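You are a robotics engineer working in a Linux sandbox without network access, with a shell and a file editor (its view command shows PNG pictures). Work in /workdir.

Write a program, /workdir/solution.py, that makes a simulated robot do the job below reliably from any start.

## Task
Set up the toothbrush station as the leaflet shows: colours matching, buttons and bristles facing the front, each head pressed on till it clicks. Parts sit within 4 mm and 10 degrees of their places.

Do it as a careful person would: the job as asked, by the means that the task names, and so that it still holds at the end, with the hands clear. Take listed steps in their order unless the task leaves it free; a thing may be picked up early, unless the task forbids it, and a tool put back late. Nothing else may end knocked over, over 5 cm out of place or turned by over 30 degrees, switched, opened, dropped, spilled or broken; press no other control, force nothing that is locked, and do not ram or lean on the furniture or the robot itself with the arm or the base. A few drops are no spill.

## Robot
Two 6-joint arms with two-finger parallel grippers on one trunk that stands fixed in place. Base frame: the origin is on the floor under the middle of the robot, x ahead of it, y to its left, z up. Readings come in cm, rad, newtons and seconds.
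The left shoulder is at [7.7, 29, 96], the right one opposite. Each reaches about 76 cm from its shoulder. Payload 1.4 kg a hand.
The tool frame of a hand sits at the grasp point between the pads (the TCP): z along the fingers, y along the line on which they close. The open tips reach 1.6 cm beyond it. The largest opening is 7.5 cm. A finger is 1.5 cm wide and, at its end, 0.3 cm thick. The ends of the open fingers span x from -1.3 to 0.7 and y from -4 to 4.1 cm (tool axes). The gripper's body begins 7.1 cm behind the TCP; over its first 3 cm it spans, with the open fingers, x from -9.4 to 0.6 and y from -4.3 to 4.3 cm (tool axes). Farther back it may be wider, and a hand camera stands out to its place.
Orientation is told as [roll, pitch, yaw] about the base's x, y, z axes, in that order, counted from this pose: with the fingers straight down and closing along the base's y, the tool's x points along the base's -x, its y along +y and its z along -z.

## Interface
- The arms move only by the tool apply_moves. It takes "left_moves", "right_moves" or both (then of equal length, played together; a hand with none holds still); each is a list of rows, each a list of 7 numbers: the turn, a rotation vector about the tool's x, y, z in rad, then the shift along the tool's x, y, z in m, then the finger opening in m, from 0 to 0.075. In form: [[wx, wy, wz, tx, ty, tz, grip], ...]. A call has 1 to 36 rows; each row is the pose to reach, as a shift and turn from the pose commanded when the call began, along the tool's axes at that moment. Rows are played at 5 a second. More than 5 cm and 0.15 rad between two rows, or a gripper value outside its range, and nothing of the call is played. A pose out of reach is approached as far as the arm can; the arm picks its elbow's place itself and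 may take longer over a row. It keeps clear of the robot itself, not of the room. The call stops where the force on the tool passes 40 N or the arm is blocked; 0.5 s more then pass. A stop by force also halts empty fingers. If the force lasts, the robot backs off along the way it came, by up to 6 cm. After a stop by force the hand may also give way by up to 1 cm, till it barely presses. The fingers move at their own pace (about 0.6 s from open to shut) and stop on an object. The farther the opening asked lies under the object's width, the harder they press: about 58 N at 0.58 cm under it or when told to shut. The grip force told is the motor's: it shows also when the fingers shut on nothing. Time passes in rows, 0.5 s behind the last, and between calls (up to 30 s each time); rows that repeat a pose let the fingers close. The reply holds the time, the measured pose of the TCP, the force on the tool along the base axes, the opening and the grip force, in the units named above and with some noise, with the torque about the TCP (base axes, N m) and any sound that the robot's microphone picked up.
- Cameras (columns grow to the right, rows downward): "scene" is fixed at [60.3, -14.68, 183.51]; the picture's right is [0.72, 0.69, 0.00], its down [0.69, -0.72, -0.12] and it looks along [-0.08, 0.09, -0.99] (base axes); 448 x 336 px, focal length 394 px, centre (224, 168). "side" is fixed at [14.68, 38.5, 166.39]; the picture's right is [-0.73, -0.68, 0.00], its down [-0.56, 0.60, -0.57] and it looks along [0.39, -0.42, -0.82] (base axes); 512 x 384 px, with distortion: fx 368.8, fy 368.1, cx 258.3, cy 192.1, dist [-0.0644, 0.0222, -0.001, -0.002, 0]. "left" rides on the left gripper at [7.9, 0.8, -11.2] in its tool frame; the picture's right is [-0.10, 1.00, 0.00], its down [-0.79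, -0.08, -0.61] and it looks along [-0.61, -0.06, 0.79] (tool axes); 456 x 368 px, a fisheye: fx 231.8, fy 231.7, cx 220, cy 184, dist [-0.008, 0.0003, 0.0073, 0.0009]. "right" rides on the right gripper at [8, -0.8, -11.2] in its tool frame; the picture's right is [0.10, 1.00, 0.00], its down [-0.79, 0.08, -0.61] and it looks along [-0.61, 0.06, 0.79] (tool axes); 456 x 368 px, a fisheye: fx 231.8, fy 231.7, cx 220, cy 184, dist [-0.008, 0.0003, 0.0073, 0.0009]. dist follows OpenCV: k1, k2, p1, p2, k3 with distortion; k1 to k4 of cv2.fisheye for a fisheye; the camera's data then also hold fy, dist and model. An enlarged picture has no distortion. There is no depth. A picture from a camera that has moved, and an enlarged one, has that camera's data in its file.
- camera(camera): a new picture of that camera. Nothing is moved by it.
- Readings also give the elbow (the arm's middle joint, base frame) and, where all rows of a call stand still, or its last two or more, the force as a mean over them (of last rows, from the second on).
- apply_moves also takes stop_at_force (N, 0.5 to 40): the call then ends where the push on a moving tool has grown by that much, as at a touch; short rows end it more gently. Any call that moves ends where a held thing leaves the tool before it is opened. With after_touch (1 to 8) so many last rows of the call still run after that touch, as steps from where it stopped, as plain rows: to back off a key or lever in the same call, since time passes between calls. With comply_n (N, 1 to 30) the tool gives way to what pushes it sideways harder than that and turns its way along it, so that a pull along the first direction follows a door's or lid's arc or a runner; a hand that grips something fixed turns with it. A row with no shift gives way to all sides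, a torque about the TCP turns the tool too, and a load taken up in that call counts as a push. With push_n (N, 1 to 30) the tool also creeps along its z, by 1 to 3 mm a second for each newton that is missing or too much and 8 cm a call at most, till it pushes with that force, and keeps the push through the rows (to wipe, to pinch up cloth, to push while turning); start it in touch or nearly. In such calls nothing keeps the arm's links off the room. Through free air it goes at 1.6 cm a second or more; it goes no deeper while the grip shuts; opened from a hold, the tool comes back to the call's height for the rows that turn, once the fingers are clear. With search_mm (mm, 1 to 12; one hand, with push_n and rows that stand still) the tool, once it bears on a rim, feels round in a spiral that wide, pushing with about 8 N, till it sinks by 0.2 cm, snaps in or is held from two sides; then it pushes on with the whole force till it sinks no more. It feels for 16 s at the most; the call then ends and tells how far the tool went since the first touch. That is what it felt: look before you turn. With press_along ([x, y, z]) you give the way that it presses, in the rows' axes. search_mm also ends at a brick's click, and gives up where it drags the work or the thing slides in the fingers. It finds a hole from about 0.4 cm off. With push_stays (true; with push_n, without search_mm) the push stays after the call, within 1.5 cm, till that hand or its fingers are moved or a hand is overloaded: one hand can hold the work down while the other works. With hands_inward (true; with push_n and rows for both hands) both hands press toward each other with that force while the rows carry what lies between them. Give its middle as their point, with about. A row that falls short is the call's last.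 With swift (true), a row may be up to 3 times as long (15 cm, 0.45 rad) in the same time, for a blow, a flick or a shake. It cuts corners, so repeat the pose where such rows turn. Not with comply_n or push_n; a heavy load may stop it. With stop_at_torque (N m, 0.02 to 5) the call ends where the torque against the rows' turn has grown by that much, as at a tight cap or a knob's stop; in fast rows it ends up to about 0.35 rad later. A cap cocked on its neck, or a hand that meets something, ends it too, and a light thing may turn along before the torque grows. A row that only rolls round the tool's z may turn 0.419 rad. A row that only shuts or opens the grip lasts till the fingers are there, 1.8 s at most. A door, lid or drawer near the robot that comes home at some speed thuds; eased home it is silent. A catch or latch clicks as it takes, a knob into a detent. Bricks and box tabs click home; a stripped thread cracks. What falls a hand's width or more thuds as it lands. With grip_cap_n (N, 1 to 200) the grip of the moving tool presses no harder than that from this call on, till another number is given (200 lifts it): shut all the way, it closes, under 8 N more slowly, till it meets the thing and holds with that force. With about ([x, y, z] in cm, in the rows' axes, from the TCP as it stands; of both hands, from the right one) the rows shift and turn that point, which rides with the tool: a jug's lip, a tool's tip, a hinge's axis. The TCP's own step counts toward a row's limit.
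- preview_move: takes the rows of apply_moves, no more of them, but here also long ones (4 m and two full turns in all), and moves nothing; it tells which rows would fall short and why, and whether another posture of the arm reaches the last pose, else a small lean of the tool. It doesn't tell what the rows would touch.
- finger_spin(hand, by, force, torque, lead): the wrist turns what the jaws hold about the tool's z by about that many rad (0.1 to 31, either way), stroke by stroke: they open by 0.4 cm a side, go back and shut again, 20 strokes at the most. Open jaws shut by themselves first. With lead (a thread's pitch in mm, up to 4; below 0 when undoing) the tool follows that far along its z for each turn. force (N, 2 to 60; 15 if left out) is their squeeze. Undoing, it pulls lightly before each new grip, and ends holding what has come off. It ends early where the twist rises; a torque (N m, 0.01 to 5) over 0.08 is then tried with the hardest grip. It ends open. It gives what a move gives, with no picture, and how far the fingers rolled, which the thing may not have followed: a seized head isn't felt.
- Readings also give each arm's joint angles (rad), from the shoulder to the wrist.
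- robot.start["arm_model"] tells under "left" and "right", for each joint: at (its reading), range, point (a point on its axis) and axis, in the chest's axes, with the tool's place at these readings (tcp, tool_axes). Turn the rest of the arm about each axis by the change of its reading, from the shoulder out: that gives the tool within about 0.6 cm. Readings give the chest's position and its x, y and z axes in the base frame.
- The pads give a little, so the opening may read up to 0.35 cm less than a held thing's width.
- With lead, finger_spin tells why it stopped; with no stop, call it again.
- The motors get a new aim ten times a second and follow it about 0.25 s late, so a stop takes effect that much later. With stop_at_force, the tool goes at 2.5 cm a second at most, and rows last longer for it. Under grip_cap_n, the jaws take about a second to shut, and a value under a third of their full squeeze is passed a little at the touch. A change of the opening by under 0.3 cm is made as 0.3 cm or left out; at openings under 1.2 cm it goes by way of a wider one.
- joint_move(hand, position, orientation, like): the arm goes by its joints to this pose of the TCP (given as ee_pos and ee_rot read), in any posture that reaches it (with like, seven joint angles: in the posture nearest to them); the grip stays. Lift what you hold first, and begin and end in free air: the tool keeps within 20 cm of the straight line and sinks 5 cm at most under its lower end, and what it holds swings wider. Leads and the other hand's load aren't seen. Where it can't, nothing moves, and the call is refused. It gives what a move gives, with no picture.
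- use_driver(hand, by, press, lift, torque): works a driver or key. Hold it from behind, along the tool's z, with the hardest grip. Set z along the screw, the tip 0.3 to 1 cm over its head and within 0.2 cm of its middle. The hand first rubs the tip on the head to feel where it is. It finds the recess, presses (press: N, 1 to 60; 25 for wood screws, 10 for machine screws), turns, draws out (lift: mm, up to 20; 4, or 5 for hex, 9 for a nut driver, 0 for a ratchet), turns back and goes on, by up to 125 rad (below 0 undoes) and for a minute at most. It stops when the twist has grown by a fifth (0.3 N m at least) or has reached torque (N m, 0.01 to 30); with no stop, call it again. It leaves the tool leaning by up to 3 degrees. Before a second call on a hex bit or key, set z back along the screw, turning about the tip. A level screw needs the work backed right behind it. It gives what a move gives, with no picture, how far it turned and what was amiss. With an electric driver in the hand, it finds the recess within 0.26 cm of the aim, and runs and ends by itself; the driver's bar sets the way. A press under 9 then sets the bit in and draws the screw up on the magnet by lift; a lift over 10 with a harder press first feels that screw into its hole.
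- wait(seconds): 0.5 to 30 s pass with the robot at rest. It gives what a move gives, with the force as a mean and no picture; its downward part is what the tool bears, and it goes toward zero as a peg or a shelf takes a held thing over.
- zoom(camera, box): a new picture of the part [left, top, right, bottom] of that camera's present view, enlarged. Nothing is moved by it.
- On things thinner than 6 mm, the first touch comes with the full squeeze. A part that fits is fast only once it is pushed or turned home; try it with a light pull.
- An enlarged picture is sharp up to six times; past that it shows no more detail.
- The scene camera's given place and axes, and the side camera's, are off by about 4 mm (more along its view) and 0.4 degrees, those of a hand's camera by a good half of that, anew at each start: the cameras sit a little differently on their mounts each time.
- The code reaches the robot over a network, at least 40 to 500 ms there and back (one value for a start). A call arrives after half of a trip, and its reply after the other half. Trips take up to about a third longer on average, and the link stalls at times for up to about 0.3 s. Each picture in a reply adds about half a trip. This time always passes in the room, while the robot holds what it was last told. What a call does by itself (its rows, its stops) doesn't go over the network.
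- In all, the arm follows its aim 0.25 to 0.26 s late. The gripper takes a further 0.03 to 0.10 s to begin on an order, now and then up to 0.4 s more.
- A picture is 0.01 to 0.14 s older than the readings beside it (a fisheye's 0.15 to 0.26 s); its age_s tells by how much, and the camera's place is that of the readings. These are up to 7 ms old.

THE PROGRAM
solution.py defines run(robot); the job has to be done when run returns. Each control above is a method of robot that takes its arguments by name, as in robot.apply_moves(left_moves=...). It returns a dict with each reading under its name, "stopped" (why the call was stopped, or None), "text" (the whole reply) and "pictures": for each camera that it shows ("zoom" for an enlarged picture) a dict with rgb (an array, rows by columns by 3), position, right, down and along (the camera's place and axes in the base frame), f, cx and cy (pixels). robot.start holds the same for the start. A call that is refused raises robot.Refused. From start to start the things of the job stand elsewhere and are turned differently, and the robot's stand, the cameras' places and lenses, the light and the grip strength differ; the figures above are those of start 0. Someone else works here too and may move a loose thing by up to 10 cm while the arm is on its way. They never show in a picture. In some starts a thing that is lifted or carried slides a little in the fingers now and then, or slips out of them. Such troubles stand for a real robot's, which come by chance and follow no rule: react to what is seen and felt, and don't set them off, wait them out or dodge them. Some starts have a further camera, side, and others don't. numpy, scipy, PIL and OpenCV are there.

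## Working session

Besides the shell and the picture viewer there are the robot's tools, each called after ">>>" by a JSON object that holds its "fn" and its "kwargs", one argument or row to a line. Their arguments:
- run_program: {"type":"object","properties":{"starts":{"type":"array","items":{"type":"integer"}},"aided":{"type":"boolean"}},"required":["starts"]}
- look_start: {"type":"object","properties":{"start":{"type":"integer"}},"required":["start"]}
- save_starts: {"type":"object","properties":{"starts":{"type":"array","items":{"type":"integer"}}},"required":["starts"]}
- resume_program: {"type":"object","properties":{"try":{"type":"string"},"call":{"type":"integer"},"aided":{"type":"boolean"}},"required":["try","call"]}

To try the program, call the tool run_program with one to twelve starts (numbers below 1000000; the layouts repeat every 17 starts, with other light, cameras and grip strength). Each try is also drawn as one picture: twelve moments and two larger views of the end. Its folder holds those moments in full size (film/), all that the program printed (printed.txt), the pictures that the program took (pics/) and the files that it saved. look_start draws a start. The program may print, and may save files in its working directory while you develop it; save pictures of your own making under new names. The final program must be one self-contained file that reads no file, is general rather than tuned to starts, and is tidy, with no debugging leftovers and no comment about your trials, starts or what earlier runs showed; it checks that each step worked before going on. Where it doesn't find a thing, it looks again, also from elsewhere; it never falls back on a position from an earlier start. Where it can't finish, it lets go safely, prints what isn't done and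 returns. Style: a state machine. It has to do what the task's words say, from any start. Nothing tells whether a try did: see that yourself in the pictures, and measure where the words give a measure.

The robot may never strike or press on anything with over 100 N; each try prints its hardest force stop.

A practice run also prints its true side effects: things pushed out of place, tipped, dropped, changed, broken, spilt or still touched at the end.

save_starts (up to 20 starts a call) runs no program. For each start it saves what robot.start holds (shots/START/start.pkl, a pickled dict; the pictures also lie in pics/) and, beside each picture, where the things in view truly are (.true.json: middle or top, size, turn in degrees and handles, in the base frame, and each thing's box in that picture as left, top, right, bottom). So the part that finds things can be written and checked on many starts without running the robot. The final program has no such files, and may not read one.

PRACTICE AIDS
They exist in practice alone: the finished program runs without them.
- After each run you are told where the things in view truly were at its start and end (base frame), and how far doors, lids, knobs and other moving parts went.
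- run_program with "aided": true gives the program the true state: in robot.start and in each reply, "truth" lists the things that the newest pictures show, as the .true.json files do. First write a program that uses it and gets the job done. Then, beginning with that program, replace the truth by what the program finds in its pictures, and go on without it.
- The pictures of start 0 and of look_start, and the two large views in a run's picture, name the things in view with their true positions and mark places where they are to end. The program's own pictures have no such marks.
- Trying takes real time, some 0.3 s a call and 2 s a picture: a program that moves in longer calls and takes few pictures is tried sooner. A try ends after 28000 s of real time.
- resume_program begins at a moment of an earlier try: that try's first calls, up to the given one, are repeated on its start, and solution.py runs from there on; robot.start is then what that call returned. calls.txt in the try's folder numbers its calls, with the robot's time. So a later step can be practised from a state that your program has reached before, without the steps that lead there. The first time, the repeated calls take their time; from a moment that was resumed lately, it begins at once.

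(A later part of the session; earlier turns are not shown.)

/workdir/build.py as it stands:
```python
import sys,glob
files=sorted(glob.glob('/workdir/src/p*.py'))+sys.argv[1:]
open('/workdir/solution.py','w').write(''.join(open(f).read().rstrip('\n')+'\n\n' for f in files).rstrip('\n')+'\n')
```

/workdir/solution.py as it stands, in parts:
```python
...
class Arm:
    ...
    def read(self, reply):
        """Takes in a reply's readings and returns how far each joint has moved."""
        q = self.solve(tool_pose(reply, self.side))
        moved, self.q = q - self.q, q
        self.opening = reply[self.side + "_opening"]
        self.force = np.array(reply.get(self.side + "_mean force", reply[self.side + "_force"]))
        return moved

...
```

```bash
cd /workdir; cat src/p8_scout.py; cat dev.py; cat sm.py
```

```text
# ------------------------------------------------------------------ scouting

# Views that take in the table: the point looked at (from the station, y toward the arm's own
# side) and the way the camera looks.
ROUND = [((0, 8), (0.6, -0.3, -0.7)), ((0, 24), (0.3, 0.1, -0.9)), ((0, 16), (0.4, -0.7, -0.6)),
         ((-12, 22), (0.2, -0.3, -0.9)), ((6, 24), (0.8, 0.2, -0.6))]
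HEADROOM = 12.0
VOXEL = 0.6


class Scout(Rig):
    """Finds the station, the board, the leaflet and the parts."""

    def __init__(self, robot):
        super().__init__(robot)
        self.album, self.spots, self.mirages = [], None, {}
        self.rng = np.random.default_rng(0)
        lowest = min(arm.hand().p[2] for arm in self.arms.values())
        self.world.put(Body("table", "table", []), None, Pose((lowest - 15) * EZ), spread(0, 0))

    def level(self):
        return self.world.pose("table").p[2]

    def field(self, arm):
        """Points that span the useful part of a hand camera's view."""
        return self.world.eye(arm).out(np.transpose(combinations((-16, 16), (-15, 3), (15,))))

    def sight_fingers(self, arm):
        """Learns how a camera sits on its hand from where it shows the fingers."""
        fingers = Body("fingers", "fingers", fingers_shape(arm.opening))
        picture = self.look(arm, arm.hand().out(np.transpose(combinations((-3, 1), (-5, 5), (-1, 2.5)))))
        self.world.put(fingers, arm.side, Pose(), spread(0.03, 0.1))
        match = self.world.measure(picture, arm, "fingers")
        self.world.forget("fingers")
        return match.clear

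    # ---- the station

    def station_guesses(self, picture):
        """Poses and socket colours of the station: wherever three coloured rims lie in a row."""
        blobs = [[cv2.minAreaRect(outline)[:2] + (colour,) for outline in cv2.findContours(
            np.uint8(picture.match(colour) > 0.5), cv2.RETR_EXTERNAL, cv2.CHAIN_APPROX_NONE)[0]
            if len(outline) >= 20] for colour in COLOURS]
        eye = picture.eye.p
        for triple in itertools.product(*blobs):
            pixels, sizes, colours = zip(*triple)
            at = picture.on_level(pixels, eye[2] - 1)
            order = np.argsort(-at[:, 1])
            at = eye + (at[order] - eye) * norm(SOCKETS[0] - SOCKETS[2]) / max(norm(at[order[0]] - at[order[2]]), 1e-6)
            widths = np.max(sizes, 1)[order] * picture.eye.into(at)[:, 2] / picture.f
            if norm(at[1] - at.mean(0)) < 0.5 and (abs(widths - 3.8) < 1.3).all():
                R = yawed(heading(at[0] - at[2]) - 90)
                yield Pose(at.mean(0) - R @ SOCKETS[1], R), [colours[k] for k in order]

    def sight_station(self, arm, picture):
        """Measures the station where it is expected, or else wherever the picture shows it."""
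        world = self.world
        known = "station" in world.bodies
        if known and world.doubt("station", arm.side, world.middle("station")) < 0.8:
            if self.measure(arm, picture, ["station"])[0].ok:
                return True
        guesses = [(Body("station", "station", station_shape(colours), colours), pose)
                   for pose, colours in self.station_guesses(picture)][:6]
        former = world.bodies.pop("station") if known and not world.parts() else None
        matches = [world.match(picture, body, pose, spread(0.6, 4)) for body, pose in guesses]
        if former:
            world.bodies["station"] = former
        good = [k for k, match in enumerate(matches) if match.clear]
        if not good:
            return False
        best = max(good, key=lambda k: matches[k].merit)
        if not known:
            self.set_up(*guesses[best])
        elif norm(matches[best].middle.p - world.middle("station")) > 1 + 4 * world.doubt(
                "station", arm.side, world.middle("station")):
            world.loosen("station", spread([8, 8, 0], [0, 0, 20]))
        world.absorb(picture, arm, "station", matches[best])
        self.measure(arm, picture, ["board"])
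        return True

    def set_up(self, station, pose):
        """Begins the world with the station, and the board and the table under it."""
        world, rise = self.world, (STATION_HEIGHT + BOARD_HEIGHT) * EZ
        world.put(world.bodies["table"], None, Pose(pose.p * EZ - rise), spread([0, 0, 4], 0.03))
        world.put(station, "table", Pose(square_to(pose.p, EZ) + rise, pose.R),
                  spread([5, 5, 0.02], [0.05, 0.05, 8]))
        world.put(Body("board", "board", board_shape()), "station", Pose(-STATION_HEIGHT * EZ),
                  spread([1.5, 1.5, 0.01], [0.02, 0.02, 3]))
        world.hand_over("board", "table")
        station.sure = world.bodies["board"].sure = True
        self.planner.widen(pose.out([(0, side * (BOARD_HALF[1] + 4), 0) for side in (-1, 1)]))

    def find_station(self):
        """Has each arm look over the table, from one high place after another, till it sees the station."""
        for arm in self.arms.values():
            self.park(self.planner.other(arm))
            for pitch, yaw, y in ((25, -10, 14), (40, -25, 22), (45, 0, 10), (30, 20, 16)):
                self.travel(arm, arm.solve(Pose([36, arm.sign * y, 104], aim(pitch, arm.sign * yaw))))
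                if self.sight_fingers(arm) & self.sight_station(arm, self.look(arm, self.field(arm))):
                    break
        return "station" in self.world.bodies

    # ---- pictures of the table

    def photograph(self, arm, target, way, distance=32):
        """Adds a wide and a narrow picture of a place, taken looking this way, to the album."""
        other, way = self.planner.other(arm), unit(way)
        self.park(other)
        if self.view(arm, star(target, 1), distance, lambda ways: 3 * norm(ways - way), list(self.world.bodies),
                     self.level() + HEADROOM):
            for points in (self.field(arm), star(target, 15)):
                picture = self.look(arm, points)
                self.sight_station(arm, picture)
                uncovered = self.uncovered(picture, self.arms.values(), list(self.world.bodies))
                self.album.append(Photo(picture, arm, uncovered))

    def go_round(self, jitter=0.0):
        """Fills the album with views of the whole table."""
        self.album = []
        for arm in reversed(self.arms.values()):
            for (x, y), way in ROUND:
                target = self.world.pose("station").out([x, arm.sign * y, -STATION_HEIGHT])
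                self.photograph(arm, target + self.rng.normal(size=3) * (25, 25, 0) * jitter,
                                np.multiply(way, (1, arm.sign, 1)) + self.rng.normal(size=3) * jitter)

    def go_about(self, place, jitter):
        """Fills the album with views of one place."""
        self.album = []
        place = np.r_[place[:2], self.level()]
        for arm in sorted(self.arms.values(), key=lambda arm: arm.sign * place[1]):
            for way in ((0.3, -0.6, -0.8), (0.6, 0.3, -0.8)):
                self.photograph(arm, place, np.multiply(way, (1, arm.sign, 1)) + self.rng.normal(size=3) * jitter)

    def uncovered(self, picture, arms, but):
        """A mask of the pixels in which neither these arms nor known things hide the table."""
        u, v = np.meshgrid(*[(np.arange(76) + 0.5) * size / 76 - 0.5 for size in picture.size])
        way = picture.rays(np.c_[u.ravel(), v.ravel()])
        ends = picture.eye.p + along((picture.eye.p[2] - self.level()) / np.maximum(-way[:, 2], 0.2), way)
        covered = self.world.hidden(ends, picture.eye.p, but, arms).reshape(u.shape)
        return cv2.resize(np.float32(~ndimage.binary_dilation(covered)), tuple(picture.size))

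    def likeness(self, colour):
        """A function that tells how well points have this colour wherever the album shows them."""
        layers = []
        for photo in self.album:
            photo.eye = photo.arm.frames(photo.q)[0] @ photo.arm.eye_in_hand()
            shown = photo.uncovered * self.uncovered(photo, [], ["station", "board"])
            shown[[0, -1]] = shown[:, [0, -1]] = 0
            weight = shown * np.float32(np.sqrt(photo.f / 300))
            layers.append((photo, np.dstack([weight * photo.maps[colour] / 255, weight])))

        def judge(points):
            flat = points.reshape(-1, 3)
            rows = np.float32(np.pad(flat, ((0, -len(flat) % 500), (0, 0)))).reshape(-1, 500, 3)
            total = sum(photo.sample(layer, photo.quick_pixels(rows)) for photo, layer in layers)
            return (total[..., 0] / (total[..., 1] + 0.5)).ravel()[:len(flat)].reshape(points.shape[:-1])
        return judge

    # ---- the room

    def map_table(self):
        """Finds the leaflet, the spots where a part can be put down, and how wide the table is."""
        world, wood, board = self.world, self.likeness("wood"), self.world.pose("board")
        x, y, yaw = combinations(np.arange(11, 36, 0.7), np.arange(-35, 36, 1.0), np.arange(-30, 31, 2.0))
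        tried = board @ Pose(np.c_[x, y, 0 * x - BOARD_HEIGHT], yawed(yaw))
        before = [(-0.8, y, 0) for y in range(-20, 21, 8)] + [(1.5, y, 0) for y in (-22.5, 22.5)]
        behind = [(0.8, y, 0) for y in range(-20, 21, 8)] + [(1.5, y, 0) for y in (-20, 20)]
        score = wood(tried.out(before)).mean(1) - wood(tried.out(behind)).mean(1)
        if score.max() > 0.4:
            pose = world.pose("table").inverse() @ tried[score.argmax()] @ Pose(R=LEAFLET_LEAN)
            world.put(Body("leaflet", "leaflet", leaflet_shape()), "table", pose, spread(0, 0))
        x, y = np.meshgrid(np.arange(-40, 15, 1.5), np.arange(-60, 61, 1.5))
        on_board = (abs(x) < BOARD_HALF[0]) & (abs(y) < BOARD_HALF[1])
        by_board = (abs(x) < BOARD_HALF[0] + 2) & (abs(y) < BOARD_HALF[1] + 2)
        points = board.out(np.dstack([x, y, np.where(on_board, 0, -BOARD_HEIGHT)]))
        firm = ndimage.binary_fill_holes(by_board | (wood(points) > 0.3))
        self.spots = board.into(points[ndimage.binary_erosion(firm, np.ones((11, 11))) | on_board])
        self.planner.widen(points[ndimage.binary_erosion(firm, np.ones((7, 9))) | on_board])

    def free_spots(self):
        return self.world.pose("board").out(self.spots)

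    # ---- parts

    def spot(self, body):
        """Puts a part where the album shows it best, as a guess. False if it shows it nowhere."""
        world, judge = self.world, self.likeness("cream" if body.colour == "pale" else body.colour)
        right, left = self.planner.sides
        grid = np.stack(np.meshgrid(np.arange(17, 85, VOXEL), np.arange(right - 4, left + 4, VOXEL),
                                    self.level() + np.arange(0.5, 8, 0.9), indexing="ij"), -1)
        filled, span = judge(grid), int((WIDTH[body.kind] + 4) / VOXEL)
        lumps = np.maximum(filled - ndimage.uniform_filter(filled, (span, span, 1)) - 0.15, 0).ravel() ** 3
        if lumps.sum() == 0:
            return False
        seeds = grid.reshape(-1, 3)[self.rng.choice(len(lumps), 5000, p=lumps / lumps.sum())]
        fits = [self.fit_lump(body, judge, seeds, tilt) for tilt in (0, 90, None)]
        rarity = {"ring": (0, 0.22, 0.22), "handle": (0, 0, 0.1)}.get(body.kind, (0, 0, 0.04))
        best = int(np.argmax(np.subtract([score for score, _ in fits], rarity)))
        score, pose = fits[best]
        if score < 0.18:
            return False
        pose, bearing = self.right_way_up(body, pose @ Pose(-body.middle)), heading(pose.axis)
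        cov = spread(0.3, 0) + spread(0, [(3, 3, 8)[best], 3, 3], yawed(bearing + 90))
        cov += spread(0, [0, 0, 60 * (body.kind in FACED)], pose.R)
        body.sure = False
        world.put(body, "table", world.pose("table").inverse() @ pose, cov)
        return True

    def fit_lump(self, body, judge, seeds, tilt):
        """The pose of a part's middle, near one of the seeds and at this tilt (None: at any), in
        which its colour best fills it and ends with it. Returns the score and that pose."""
        inner, outer = (np.vstack(points) - body.middle for points in
                        zip(*[part.probes(body.colour) for part in body.shape if isinstance(part, Lathe)]))
        outer = outer[shape_distance(body, outer + body.middle) > 0.5]
        angles = self.rng.uniform(0, (360, 180, 360), seeds.shape)
        angles[:, 1] = angles[:, 1] if tilt is None else tilt
        offsets = turned(self.attitude(angles), inner[self.rng.integers(len(inner), size=len(seeds))])
        state = np.c_[seeds - offsets, angles]
        for count, shift in ((150, 0.6), (80, 0.4), (40, 0.25), (20, 0.15), (1, 0)):
            poses = Pose(state[:, :3], self.attitude(state[:, 3:]))
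            inside = poses.out(inner)
            score = judge(inside).mean(1) - 0.8 * judge(poses.out(outer)).mean(1)
            score -= 0.2 * ramp(inside[..., 2].min(1) - self.level(), 5.5, 7) + self.on_liner(poses.p)
            score -= (self.planner.room_gaps(inside[:, ::3], 0, ["board"]) < -0.3).mean(1)
            if tilt is None:
                upper = outer[::2, 2] * poses.axis[:, 2:] > 0
                support = np.where(upper, self.planner.room_gaps(poses.out(outer[::2]), 0), FAR).min(1)
                score -= 0.15 * ramp(support, 0.5, 2)
            for mirage in self.mirages.get(body.name, ()):
                score -= (norm(poses.p - mirage.p) < 2) * np.where(abs(poses.axis @ mirage.axis) > 0.93, 0.3, 0.06)
            best = np.argsort(-score)[:count]
            state = np.repeat(state[best], 12, 0)
            steps = self.rng.normal(size=state.shape) * shift * (1, 1, 1, 12, 12 * (tilt is None), 40)
            steps[::12] = 0
            state += steps
        return score.max(), poses[best[0]]

    def on_liner(self, points):
        """Which points lie on a socket's liner, which has the colour of a handle and a ring."""
        apart = self.world.pose("station").into(points)[..., None, :] - np.array(SOCKETS)
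        return ((norm(apart[..., :2]) < 2.2) & (apart[..., 2] < 1.2)).any(-1)

    @staticmethod
    def attitude(angles):
        """Rotations from (bearing, tilt, spin about the own axis), in degrees."""
        return yawed(angles[:, 0]) @ turn(along(np.radians(angles[:, 1]), EY)) @ yawed(angles[:, 2])

    def right_way_up(self, body, pose):
        """Of a part with two like ends, the top is the upper one; or, if it lies, the one away from the board."""
        away = np.sign(self.world.pose("board").into(pose.out(body.middle))[0]) * self.world.pose("board").R[:, 0]
        alike = body.kind in ("ring", "timer")
        return pose @ body.flip() if alike and pose.axis @ (EZ + 0.5 * away) < 0 else pose

    def examine(self, name, views=3):
        """Looks at a part closely, from several sides if need be. It is sure once it was seen
        clearly, and is known well enough to be taken or judged. Returns whether it was there."""
        world, body = self.world, self.world.bodies[name]
        arms = sorted(self.arms.values(), key=lambda arm: -arm.sign * world.middle(name)[1])
        ways, seen, missed, body.lead = [], 0, 0, 0.0
        for arm in [arms[0]] + ([arms[0], arms[1]] * views)[:views - 1]:
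            pose = world.pose(name)
            face = pose.R[:, 0] if body.kind in FACED else unit(EX - EZ)

            def cost_of_way(way):
                return (5 * (way[:, 2] + 0.95 - 0.25 * abs(pose.axis[2])) ** 2 - 0.5 * way @ face + (way @ pose.axis) ** 2
                        + sum(3 * ramp(angle_between(way, old), 60, 0) for old in ways))
            self.park(self.planner.other(arm))
            if not self.view(arm, pose.out(body.skin[::7]), 22, cost_of_way, [name, body.parent, "station", "board"],
                             self.level() + HEADROOM):
                continue
            ways.append(world.middle(name) - world.eye(arm).p)
            match, = self.see(arm, [name], 2.5)
            seen, missed = seen + (match.clear if body.loose else match.ok), missed + match.absent
            body.sure = seen > missed
            if self.known(body) if body.sure else missed > seen + (not body.loose):
                break
        body.sure = seen > missed and self.plausible(body)
        return body.sure

    def plausible(self, body):
        """A part lies neither below its seat, nor on a liner, nor within another thing."""
        if not body.loose:
            return self.world.carried(body.name) or body.local.p[2] > SEAT_HEIGHT.get(body.kind, -WELL_DEPTH) - 0.35
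        middle = self.world.middle(body.name)[None]
        return not (self.on_liner(middle) | (self.planner.room_gaps(middle, 0, [body.name]) < -0.2))[0]

    def known(self, body):
        doubts = self.world.turn_doubt(body.name)
        return (self.world.doubt(body.name, "station", self.world.middle(body.name)) < 0.25
                and doubts[:2].max() < 3 and (body.kind not in FACED or doubts[2] < 3) and not self.world.vague(body))

import pickle,time,traceback
np.set_printoptions(precision=2,suppress=True,linewidth=250)
LOG=open('log.txt','w'); STATE={'call':0,'pic':0,'truth':None,'t0':time.time(),'data':None,'M':{}}
def say(*a): print(*a,file=LOG,flush=True)
def short(n):
    w=n.split(); return w[0]+'-'+w[3][0] if len(w)>3 else w[0][0]+'H' if len(w)==2 else n
class Tap:
    def __init__(s,r): s.r=r; s.start=r.start; s.Refused=r.Refused
    def __getattr__(s,k):
        def f(**kw):
            r=getattr(s.r,k)(**kw); STATE['call']+=1; STATE['reply']=r
            if 'truth' in r and r.get('pictures'): STATE['truth']=r['truth']
            if k=='zoom': STATE['data']=r['pictures']['zoom']
            if k in('apply_moves','wait'):
                h='left' if 'left_moves' in kw else 'right'; rows=kw.get(h+'_moves',[[0]*7])
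                extra={a:b for a,b in r.items() if not a.startswith(('left_','right_','chest','stopped in')) and 'allow a turn' not in a and a not in('t','text','pictures','stopped','truth')}
                say('  #%d t%.0f %s n%d d%.2f g%.2f'%(STATE['call'],r['t'],h[0],len(rows),100*norm(np.array(rows[-1][3:6])),100*rows[-1][6]),{a:b for a,b in kw.items() if 'moves' not in a} or '',np.array(r[h+'_ee_pos']),'F',np.array(r[h+'_force']),'op',r[h+'_opening'],r[h+'_grasp_force'],('STOP '+r['stopped'][:75]) if r['stopped'] else '',extra or '',('TEXT '+r['text'][-200:].replace('\n',' | ')) if 'click' in r['text'] or 'thud' in r['text'] else '')
            return r
        return f
def snapshot(W):
    return dict(arms={h:(a.q.copy(),a.errors.copy(),a.opening) for h,a in W.arms.items()},cov=W.cov.astype(np.float32),slots=dict(W.slots),bodies=[(b.name,b.kind,b.colour,b.parent,b.local.p.copy(),b.local.R.copy(),b.sure) for b in W.bodies.values()])
_mi=Match.__init__
def _m_init(s,middle=None,information=None,pull=None,edges=(),good=(),blended=(),whole=1,surprise=0.0,marking=0.0):
    _mi(s,middle,information,pull,edges,good,blended,whole,surprise,marking); s.marking=marking; k=np.logical_or(good,np.logical_not(blended))
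    s.edges,s.good,s.surprise=(edges[k],good[k],surprise) if len(edges) else ((),(),0)
Match.__init__=_m_init
TN={'handle':'toothbrush handle','ring':'name ring','head':'brush head','timer':'sand timer','beaker':'rinsing beaker'}
def versus(W,n):
    T=STATE['truth']; b=W.bodies.get(n)
    if not T or b is None or b.kind not in TN: return ''
    T=T['things'] if isinstance(T,dict) else T
    for t in T:
        if t['name']=='toothbrush station': STATE['st']=np.array(t['centre'])+(0,0,1.5)
    c=[t for t in T if t['name']==TN[b.kind]]
    if 'st' not in STATE or not c: return ''
    m=W.pose('station').into(W.middle(n))+STATE['st']; t=min(c,key=lambda t:norm(np.array(t['centre'])-m)); P=W.pose('station').inverse()@W.pose(n)
    return 'T%s yaw %.0f/%.0f tilt %.0f/%.0f'%(np.round(10*(m-t['centre'])).astype(int),heading(P.R[:,0]),wrapped(t['yaw']+90),angle_between(P.axis,EZ),t['tilt'])
_wm=World.measure
def _measure(self,picture,arm,name,*a,**k):
    e=self.eye(arm); m=_wm(self,picture,arm,name,*a,**k); name=='fingers' and say('fingers',arm.side,'%.2f/%.1f/%d'%(m.quality,m.surprise,len(m.edges)),(arm.eye_in_hand()@arm.mount.inverse()).p); e2=picture.eye; picture.eye=e
    if len(m.edges): m.px=picture.project(m.edges.place)
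    picture.eye=e2; STATE['M'][name]=m; return m
World.measure=_measure
_look=Rig.look
def _l(self,arm,points):
    p=_look(self,arm,points); STATE['pic']+=1; p.number=STATE['pic']
    d={k:v for k,v in STATE['data'].items() if k!='rgb'}
    pickle.dump((arm.side,STATE['call'],d,snapshot(self.world),STATE['truth']),open('s%03d.pkl'%p.number,'wb')); cv2.imwrite('s%03d.png'%p.number,STATE['data']['rgb'][:,:,::-1])
    return p
Rig.look=_l
_rm=Rig.measure
def _m(self,arm,p,names,*a,**k):
    W=self.world; before=arm.hand(); mid={n:W.middle(n)-W.pose('station').p for n in names if n in W.bodies and 'station' in W.bodies}
    STATE['M']=M={}; out=_rm(self,arm,p,names,*a,**k); d=before.to(arm.hand())
    say('v%03d #%d'%(p.number,STATE['call']),arm.side[0],'f%d'%p.f,'hand %.2f %.2f'%(norm(d[:3]),np.degrees(norm(d[3:]))),' '.join('%s%s:%.2f/%.0f/%d'%('*'*(n in names),short(n),m.quality,m.surprise,len(m.edges)) for n,m in M.items() if len(m.edges) or n in names),' '.join('%s d%s %s'%(short(n),np.round(10*(W.middle(n)-W.pose('station').p-c),1),versus(W,n)) for n,c in mid.items() if n in W.bodies and n not in('station','board')))
    im=cv2.resize(np.uint8(np.clip(p.rgb[:,:,::-1]*255,0,255)),None,fx=1.5,fy=1.5,interpolation=cv2.INTER_CUBIC)
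    for m in M.values():
        for u,g in zip(getattr(m,'px',()),m.good):
            cv2.circle(im,tuple(np.round(((u+.5)*1.5-.5)*16).astype(int)),16,((0,255,0) if m.ok else (255,255,0)) if g else (0,0,255),-1,cv2.LINE_AA,4)
    cv2.imwrite('v%03d.jpg'%p.number,im); return out
Rig.measure=_m
_send=Rig.send; FORCES=[]
def _s(self,arm,rows,**how):
    cmd=arm.solve(arm.chain(arm.told)[0]@rows[-1]); _send(self,arm,rows,**how); r=STATE['reply']; h=arm.side
    FORCES.append((STATE['call'],h,cmd,arm.q.copy(),r[h+'_force'],r.get(h+'_mean force'),r[h+'_torque'],r['stopped'])); return r
Rig.send=_s
def _wrap(name):
    f=getattr(Task,name)
    def g(self):
        say('== %s'%name.upper(),'#%d'%STATE['call'],short(self.job.name) if self.job and name not in('choose','plan','finish') else '','cpu%.0f real%.0f'%(time.process_time(),time.time()-STATE['t0'])) if name!='choose' else 0
        try: r=f(self)
        except Setback as e: say('!!!! SETBACK',e); raise
        W=self.world; j=self.job
        if name=='plan' and r is State.FETCH:
            G=self.grasp; say('   plan',short(j.name),self.arm.side,'h%.1f p%.0f y%.0f'%(G.p[2],np.degrees(np.arctan2(norm(G.axis[:2]),-G.axis[2])),heading(G.R[:,1])-90),self.stopover and (self.stopover.p,self.stopover.axis))
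        if name in('survey','search'):
            for b in W.parts():
                if name=='survey' or b is j.part: say('   ',short(b.name),b.sure,W.middle(b.name),W.pose(b.name).axis,W.pose(b.name).R[:,0])
        if name=='survey':
            for n in('table','station','board','leaflet'):
                if n in W.bodies: say('   ',n,W.pose(n).p,heading(W.pose(n).R[:,1])-90)
        if name in('align','insert','press','release') and j.name in W.bodies: say('   misfit',np.array(self.misfit(j)),10*self.offset(j.part,self.goal(j)),'doubt %.2f'%(10*W.doubt(j.name,j.base,W.pose(j.name).p)),self.sounds,j.part.sure)
        if name=='fetch': say('   held',(j.part.local.inverse()).p,'planned',self.grasp.p,np.degrees(self.grasp.to(j.part.local.inverse())[3:]))
        if name=='review':
            say('   ',short(j.name),self.done(j),j.name in W.bodies and (np.array(self.misfit(j)),self.yaws(j)))
        return r
    setattr(Task,name,g)
for _st in State:
    if _st is not State.END: _wrap(_st.name.lower())
_nudge=Worker.nudge
def _n(self,arm,hand,**how):
    r=_nudge(self,arm,hand,**how); b=self.planner.load(arm)
    if b: say('      off',10*(self.world.pose(b.name).p-(hand@b.local).p),'rot',np.degrees(hand.to(arm.hand())[3:]))
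    return r
Worker.nudge=_n
_run=run
def run(robot):
    pickle.dump(dict(robot.start),open('start.pkl','wb'))
    try: _run(Tap(robot))
    except Exception: say(traceback.format_exc()); raise
    finally: pickle.dump(FORCES,open('forces.pkl','wb')); say('real',time.time()-STATE['t0'],'cpu',time.process_time())
# sm.py run : one-line summaries of all starts of a run
import sys,glob,re
for d in sorted(glob.glob('/workdir/runs/%03d_start*'%int(sys.argv[1])),key=lambda d:int(d.split('start')[1])):
    L=open(d+'/log.txt').read(); n=int(d.split('start')[1]); out=[]
    for l in L.split('\n'):
        if l.startswith('   plan'): w=l.split(); out.append('%s/%s%s'%(w[1],w[2][0],'' if w[6]=='None' else '*'))
        elif 'SETBACK' in l: out.append('!['+('drop' if 'left the tool' in l else l[13:60])+']')
        elif 'Error' in l: out.append(l)
    print(n,'(L%d)'%(n%17),' '.join(out),'| searches',L.count('== SEARCH'),'aligns',L.count('== ALIGN'),'|',L.strip().split('\n')[-1][:40])
```

```bash
cd /workdir; cat x5.py; python3 build.py dev.py x5.py; python3 -c "import ast;ast.parse(open('solution.py').read())"; cp -r src tmp/src_025
```

```text
MOST_SETBACKS=14
```

>>> {"fn": "run_program", "kwargs": {
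  "starts": [34,37,38,41,42,44,45,46],
  "aided": true
}}

```text
start 34: the program ran to its end; ended at 1280 s after 703 calls; force stops 0; side effects: none; picture: runs/025_start34/film.png
truly, at the start (base frame, cm): toothbrush handle middle [53.0, 26.4, 77.0], turned -90.0 degrees; name ring middle [47.0, -19.5, 76.5], turned -90.0 degrees; toothbrush handle middle [53.0, 20.2, 77.0], turned -90.0 degrees; name ring middle [59.0, -19.5, 76.5], turned -90.0 degrees; toothbrush handle middle [53.0, 32.6, 77.0], turned -90.0 degrees; name ring middle [53.0, -19.5, 76.5], turned -90.0 degrees; sand timer middle [64.8, -32.9, 78.3], turned -176.0 degrees; rinsing beaker middle [49.3, -31.9, 79.6], turned -19.0 degrees; brush head middle [58.8, -26.0, 78.9], turned -80.0 degrees; brush head middle [52.8, -26.0, 78.9], turned -98.0 degrees; brush head middle [46.8, -26.0, 78.9], turned -86.0 degrees; toothbrush station middle [52.0, -1.0, 76.7], turned -90.0 degrees; toothbrush board middle [53.0, -1.0, 75.4], turned -90.0 degrees
truly, at the end (base frame, cm): toothbrush handle middle [52.6, 9.4, 84.3], turned -90.0 degrees; name ring middle [52.7, 9.5, 90.1], turned -76.0 degrees; toothbrush handle middle [52.6, 4.2, 84.3], turned -91.0 degrees; name ring middle [52.7, 4.2, 90.1], turned -81.0 degrees; toothbrush handle middle [52.7, -1.0, 84.3], turned -91.0 degrees; name ring middle [52.7, -1.0, 90.1], turned -86.0 degrees; sand timer middle [52.7, -5.5, 80.5], turned -103.0 degrees; rinsing beaker middle [52.6, -11.1, 80.6], turned -38.0 degrees; brush head middle [52.5, -0.9, 94.2], turned -94.0 degrees; brush head middle [52.4, 4.2, 94.2], turned -93.0 degrees; brush head middle [52.4, 9.5, 94.2], turned -95.0 degrees; bathroom door middle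 [5.0, 66.9, 99.9], turned to 0.0 degrees (shut 0.0, open 100.0)
truly, parts that move: bathroom door turns from 0 (shut) to 100 (open) degrees: 0 at the start, 0 to 0 on the way, 0 at the end
The station is set up.

start 37: the program ran to its end; ended at 1079 s after 702 calls; force stops 0; side effects: none; picture: runs/025_start37/film.png
truly, at the start (base frame, cm): toothbrush handle middle [43.0, 41.4, 77.0], turned -90.0 degrees; name ring middle [37.0, -4.5, 76.5], turned -90.0 degrees; toothbrush handle middle [43.0, 35.2, 77.0], turned -90.0 degrees; name ring middle [49.0, -4.5, 76.5], turned -90.0 degrees; toothbrush handle middle [43.0, 47.6, 77.0], turned -90.0 degrees; name ring middle [43.0, -4.5, 76.5], turned -90.0 degrees; sand timer middle [45.8, -17.1, 79.5], turned 89.0 degrees; rinsing beaker middle [29.4, -19.1, 78.4], turned -91.0 degrees; brush head middle [48.8, -11.0, 78.9], turned -80.0 degrees; brush head middle [42.8, -11.0, 78.9], turned -98.0 degrees; brush head middle [36.8, -11.0, 78.9], turned -86.0 degrees; toothbrush station middle [42.0, 14.0, 76.7], turned -90.0 degrees; toothbrush board middle [43.0, 14.0, 75.4], turned -90.0 degrees
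truly, at the end (base frame, cm): toothbrush handle middle [42.7, 24.5, 84.3], turned -91.0 degrees; name ring middle [42.6, 24.5, 90.1], turned -138.0 degrees; toothbrush handle middle [42.6, 19.3, 84.3], turned -91.0 degrees; name ring middle [42.5, 19.3, 90.1], turned -80.0 degrees; toothbrush handle middle [42.6, 14.2, 84.3], turned -92.0 degrees; name ring middle [42.6, 14.2, 90.1], turned -106.0 degrees; sand timer middle [42.7, 9.5, 80.5], turned 154.0 degrees; rinsing beaker middle [42.7, 4.0, 80.6], turned -76.0 degrees; brush head middle [42.4, 14.2, 94.2], turned -93.0 degrees; brush head middle [42.4, 19.3, 94.2], turned -88.0 degrees; brush head middle [42.5, 24.5, 94.2], turned -89.0 degrees; toothbrush station middle [42.0, 14.0, 76.7], turned -90.0 degrees; toothbrush board middle [43.0, 14.0, 75.4], turned -90.0 degrees
The station is set up.

start 38: the program ran to its end; ended at 1504 s after 898 calls; force stops 0; side effects: none; picture: runs/025_start38/film.png
truly, at the start (base frame, cm): toothbrush handle middle [53.0, 26.4, 77.0], turned -90.0 degrees; name ring middle [47.0, -19.5, 76.5], turned -90.0 degrees; toothbrush handle middle [53.0, 20.2, 77.0], turned -90.0 degrees; name ring middle [59.0, -19.5, 76.5], turned -90.0 degrees; toothbrush handle middle [53.0, 32.6, 77.0], turned -90.0 degrees; name ring middle [53.0, -19.5, 76.5], turned -90.0 degrees; sand timer middle [68.0, -27.9, 75.1], turned 89.0 degrees; rinsing beaker middle [38.8, -26.3, 78.4], turned 46.0 degrees; brush head middle [58.8, -26.0, 78.9], turned -80.0 degrees; brush head middle [52.8, -26.0, 78.9], turned -98.0 degrees; brush head middle [46.8, -26.0, 78.9], turned -86.0 degrees; toothbrush station middle [52.0, -1.0, 76.7], turned -90.0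 degrees; toothbrush board middle [53.0, -1.0, 75.4], turned -90.0 degrees
truly, at the end (base frame, cm): toothbrush handle middle [52.6, 9.5, 84.3], turned -90.0 degrees; name ring middle [52.6, 9.4, 90.1], turned -36.0 degrees; toothbrush handle middle [52.6, 4.2, 84.3], turned -91.0 degrees; name ring middle [52.6, 4.2, 90.1], turned -56.0 degrees; toothbrush handle middle [52.6, -1.0, 84.3], turned -90.0 degrees; name ring middle [52.6, -1.0, 90.1], turned -34.0 degrees; sand timer middle [52.5, -5.5, 80.5], turned 79.0 degrees; rinsing beaker middle [52.6, -11.0, 80.6], turned 67.0 degrees; brush head middle [52.4, -1.0, 94.2], turned -91.0 degrees; brush head middle [52.4, 4.2, 94.2], turned -93.0 degrees; brush head middle [52.4, 9.5, 94.2], turned -87.0 degrees; bathroom door middle [5.0, 66.9, 99.9], turned to 0.0 degrees (shut 0.0, open 100.0)
truly, parts that move: bathroom door turns from 0 (shut) to 100 (open) degrees: 0 at the start, 0 to 0 on the way, 0 at the end
Setback: the pink handle is not where it was
The station is set up.

start 41: the program ran to its end; ended at 1428 s after 949 calls; force stops 0; side effects: none; picture: runs/025_start41/film.png
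truly, at the start (base frame, cm): toothbrush handle middle [48.0, 26.4, 77.0], turned -90.0 degrees; name ring middle [42.0, -19.5, 76.5], turned -90.0 degrees; toothbrush handle middle [48.0, 20.2, 77.0], turned -90.0 degrees; name ring middle [54.0, -19.5, 76.5], turned -90.0 degrees; toothbrush handle middle [48.0, 32.6, 77.0], turned -90.0 degrees; name ring middle [48.0, -19.5, 76.5], turned -90.0 degrees; sand timer middle [34.2, -31.4, 78.3], turned -40.0 degrees; rinsing beaker middle [66.8, -29.3, 76.7], turned -84.0 degrees; brush head middle [53.8, -26.0, 78.9], turned -80.0 degrees; brush head middle [47.8, -26.0, 78.9], turned -98.0 degrees; brush head middle [41.8, -26.0, 78.9], turned -86.0 degrees; toothbrush station middle [47.0, -1.0, 76.7], turned -90.0 degrees; toothbrush board middle [48.0, -1.0, 75.4], turned -90.0 degrees
truly, at the end (base frame, cm): toothbrush handle middle [47.7, 9.5, 84.3], turned -91.0 degrees; name ring middle [47.7, 9.5, 90.1], turned -77.0 degrees; toothbrush handle middle [47.6, 4.3, 84.3], turned -90.0 degrees; name ring middle [47.6, 4.3, 90.1], turned -12.0 degrees; toothbrush handle middle [47.7, -0.9, 84.3], turned -90.0 degrees; name ring middle [47.6, -0.9, 90.1], turned -76.0 degrees; sand timer middle [47.7, -5.5, 80.5], turned -4.0 degrees; rinsing beaker middle [49.4, -30.1, 77.9], turned -89.0 degrees; brush head middle [47.5, -0.9, 94.2], turned -90.0 degrees; brush head middle [47.4, 4.3, 94.2], turned -88.0 degrees; brush head middle [47.5, 9.5, 94.2], turned -89.0 degrees; bathroom door middle [0.0, 66.9, 99.9], turned to 0.0 degrees (shut 0.0, open 100.0)
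truly, parts that move: bathroom door turns from 0 (shut) to 100 (open) degrees: 0 at the start, 0 to 0 on the way, 0 at the end
Not done: beaker

start 42: the program ran to its end; ended at 2006 s after 1156 calls; force stops 0; side effects: none; picture: runs/025_start42/film.png
truly, at the start (base frame, cm): toothbrush handle middle [58.0, 26.4, 77.0], turned -90.0 degrees; name ring middle [52.0, -19.5, 76.5], turned -90.0 degrees; toothbrush handle middle [58.0, 20.2, 77.0], turned -90.0 degrees; name ring middle [64.0, -19.5, 76.5], turned -90.0 degrees; toothbrush handle middle [58.0, 32.6, 77.0], turned -90.0 degrees; name ring middle [58.0, -19.5, 76.5], turned -90.0 degrees; sand timer middle [44.5, -29.0, 78.3], turned 19.0 degrees; rinsing beaker middle [65.6, -34.2, 79.6], turned 5.0 degrees; brush head middle [63.8, -26.0, 78.9], turned -80.0 degrees; brush head middle [57.8, -26.0, 78.9], turned -98.0 degrees; brush head middle [51.8, -26.0, 78.9], turned -86.0 degrees; bathroom door middle [10.0, 66.9, 99.9], turned to 0.0 degrees (shut 0.0, open 100.0)
truly, at the end (base frame, cm): toothbrush handle middle [57.7, 9.4, 84.3], turned -90.0 degrees; name ring middle [57.7, 9.4, 90.1], turned -15.0 degrees; toothbrush handle middle [57.6, 4.2, 84.3], turned -90.0 degrees; name ring middle [57.6, 4.2, 90.1], turned -63.0 degrees; toothbrush handle middle [57.6, -1.0, 84.3], turned -90.0 degrees; name ring middle [57.6, -0.9, 90.1], turned -42.0 degrees; sand timer middle [57.6, -5.4, 80.5], turned 139.0 degrees; rinsing beaker middle [57.6, -11.0, 80.6], turned 135.0 degrees; brush head middle [57.4, -1.0, 94.2], turned -91.0 degrees; brush head middle [57.4, 4.2, 94.2], turned -90.0 degrees; brush head middle [57.4, 9.4, 94.2], turned -89.0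 degrees; bathroom door middle [10.0, 66.9, 99.9], turned to 0.0 degrees (shut 0.0, open 100.0)
truly, parts that move: bathroom door turns from 0 (shut) to 100 (open) degrees: 0 at the start, 0 to 0 on the way, 0 at the end
Setback: the yellow handle is not where it was
Setback: stopped in row 7 (right hand): the held thing left the tool; the commanded pose is now the measured one
Setback: stopped in row 9 (right hand): the held thing left the tool; the commanded pose is now the measured one
The station is set up.

start 44: the program ran to its end; ended at 1054 s after 657 calls; force stops 0; side effects: none; picture: runs/025_start44/film.png
truly, at the start (base frame, cm): toothbrush handle middle [48.0, 31.4, 77.0], turned -90.0 degrees; name ring middle [42.0, -14.5, 76.5], turned -90.0 degrees; toothbrush handle middle [48.0, 25.2, 77.0], turned -90.0 degrees; name ring middle [54.0, -14.5, 76.5], turned -90.0 degrees; toothbrush handle middle [48.0, 37.6, 77.0], turned -90.0 degrees; name ring middle [48.0, -14.5, 76.5], turned -90.0 degrees; sand timer middle [51.1, -26.0, 79.5], turned 61.0 degrees; rinsing beaker middle [33.7, -16.7, 78.4], turned 9.0 degrees; brush head middle [53.8, -21.0, 78.9], turned -80.0 degrees; brush head middle [47.8, -21.0, 78.9], turned -98.0 degrees; brush head middle [41.8, -21.0, 78.9], turned -86.0 degrees; toothbrush station middle [47.0, 4.0, 76.7], turned -90.0 degrees; toothbrush board middle [48.0, 4.0, 75.4], turned -90.0 degrees
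truly, at the end (base frame, cm): toothbrush handle middle [47.6, 14.4, 84.3], turned -90.0 degrees; name ring middle [47.6, 14.4, 90.1], turned -38.0 degrees; toothbrush handle middle [47.6, 9.2, 84.3], turned -90.0 degrees; name ring middle [47.5, 9.2, 90.1], turned -2.0 degrees; toothbrush handle middle [47.7, 4.0, 84.3], turned -91.0 degrees; name ring middle [47.7, 4.1, 90.1], turned -12.0 degrees; sand timer middle [47.6, -0.4, 80.5], turned 157.0 degrees; rinsing beaker middle [47.6, -5.9, 80.6], turned -23.0 degrees; brush head middle [47.4, 4.1, 94.2], turned -93.0 degrees; brush head middle [47.4, 9.2, 94.2], turned -87.0 degrees; brush head middle [47.4, 14.4, 94.2], turned -87.0 degrees; bathroom door middle [0.0, 71.9, 99.9], turned to 0.0 degrees (shut 0.0, open 100.0)
truly, parts that move: bathroom door turns from 0 (shut) to 100 (open) degrees: 0 at the start, 0 to 0 on the way, 0 at the end
The station is set up.

start 45: the program ran to its end; ended at 1265 s after 764 calls; force stops 0; side effects: none; picture: runs/025_start45/film.png
truly, at the start (base frame, cm): toothbrush handle middle [53.0, 41.4, 77.0], turned -90.0 degrees; name ring middle [47.0, -4.5, 76.5], turned -90.0 degrees; toothbrush handle middle [53.0, 35.2, 77.0], turned -90.0 degrees; name ring middle [59.0, -4.5, 76.5], turned -90.0 degrees; toothbrush handle middle [53.0, 47.6, 77.0], turned -90.0 degrees; name ring middle [53.0, -4.5, 76.5], turned -90.0 degrees; sand timer middle [38.7, -8.3, 75.1], turned -90.0 degrees; rinsing beaker middle [51.4, -16.6, 79.6], turned -103.0 degrees; brush head middle [58.8, -11.0, 78.9], turned -80.0 degrees; brush head middle [52.8, -11.0, 78.9], turned -98.0 degrees; brush head middle [46.8, -11.0, 78.9], turned -86.0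 degrees; toothbrush station middle [52.0, 14.0, 76.7], turned -90.0 degrees; toothbrush board middle [53.0, 14.0, 75.4], turned -90.0 degrees
truly, at the end (base frame, cm): toothbrush handle middle [52.6, 24.5, 84.3], turned -89.0 degrees; name ring middle [52.6, 24.5, 90.1], turned -113.0 degrees; toothbrush handle middle [52.7, 19.3, 84.3], turned -88.0 degrees; name ring middle [52.6, 19.3, 90.1], turned -148.0 degrees; toothbrush handle middle [52.6, 14.1, 84.3], turned -90.0 degrees; name ring middle [52.7, 14.1, 90.1], turned -69.0 degrees; sand timer middle [52.7, 9.6, 80.5], turned 94.0 degrees; rinsing beaker middle [52.5, 4.0, 80.6], turned 25.0 degrees; brush head middle [52.4, 14.1, 94.2], turned -93.0 degrees; brush head middle [52.4, 19.3, 94.2], turned -89.0 degrees; brush head middle [52.4, 24.5, 94.2], turned -91.0 degrees
Setback: the timer is not where it was
The station is set up.

start 46: the program ran to its end; ended at 1131 s after 744 calls; force stops 0; side effects: none; picture: runs/025_start46/film.png
truly, at the start (base frame, cm): toothbrush handle middle [48.0, 31.4, 77.0], turned -90.0 degrees; name ring middle [42.0, -14.5, 76.5], turned -90.0 degrees; toothbrush handle middle [48.0, 25.2, 77.0], turned -90.0 degrees; name ring middle [54.0, -14.5, 76.5], turned -90.0 degrees; toothbrush handle middle [48.0, 37.6, 77.0], turned -90.0 degrees; name ring middle [48.0, -14.5, 76.5], turned -90.0 degrees; sand timer middle [33.0, -11.8, 75.1], turned -91.0 degrees; rinsing beaker middle [66.2, -17.2, 76.7], turned -91.0 degrees; brush head middle [53.8, -21.0, 78.9], turned -80.0 degrees; brush head middle [47.8, -21.0, 78.9], turned -98.0 degrees; brush head middle [41.8, -21.0, 78.9], turned -86.0 degrees; toothbrush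 station middle [47.0, 4.0, 76.7], turned -90.0 degrees; toothbrush board middle [48.0, 4.0, 75.4], turned -90.0 degrees; toothbrush leaflet middle [72.9, 13.5, 87.3], turned -98.0 degrees
truly, at the end (base frame, cm): toothbrush handle middle [47.6, 14.5, 84.3], turned -87.0 degrees; name ring middle [47.6, 14.6, 90.1], turned -145.0 degrees; toothbrush handle middle [47.7, 9.3, 84.3], turned -91.0 degrees; name ring middle [47.7, 9.2, 90.1], turned -3.0 degrees; toothbrush handle middle [47.7, 4.1, 84.3], turned -89.0 degrees; name ring middle [47.7, 4.1, 90.1], turned -64.0 degrees; sand timer middle [47.5, -0.5, 80.5], turned -81.0 degrees; rinsing beaker middle [47.6, -5.9, 80.6], turned -97.0 degrees; brush head middle [47.5, 9.3, 94.2], turned -91.0 degrees; brush head middle [47.5, 4.1, 94.2], turned -90.0 degrees; brush head middle [47.4, 14.5, 94.2], turned -91.0 degrees; bathroom door middle [0.0, 71.9, 99.9], turned to 0.0 degrees (shut 0.0, open 100.0)
truly, parts that move: bathroom door turns from 0 (shut) to 100 (open) degrees: 0 at the start, 0 to 0 on the way, 0 at the end
The station is set up.
```

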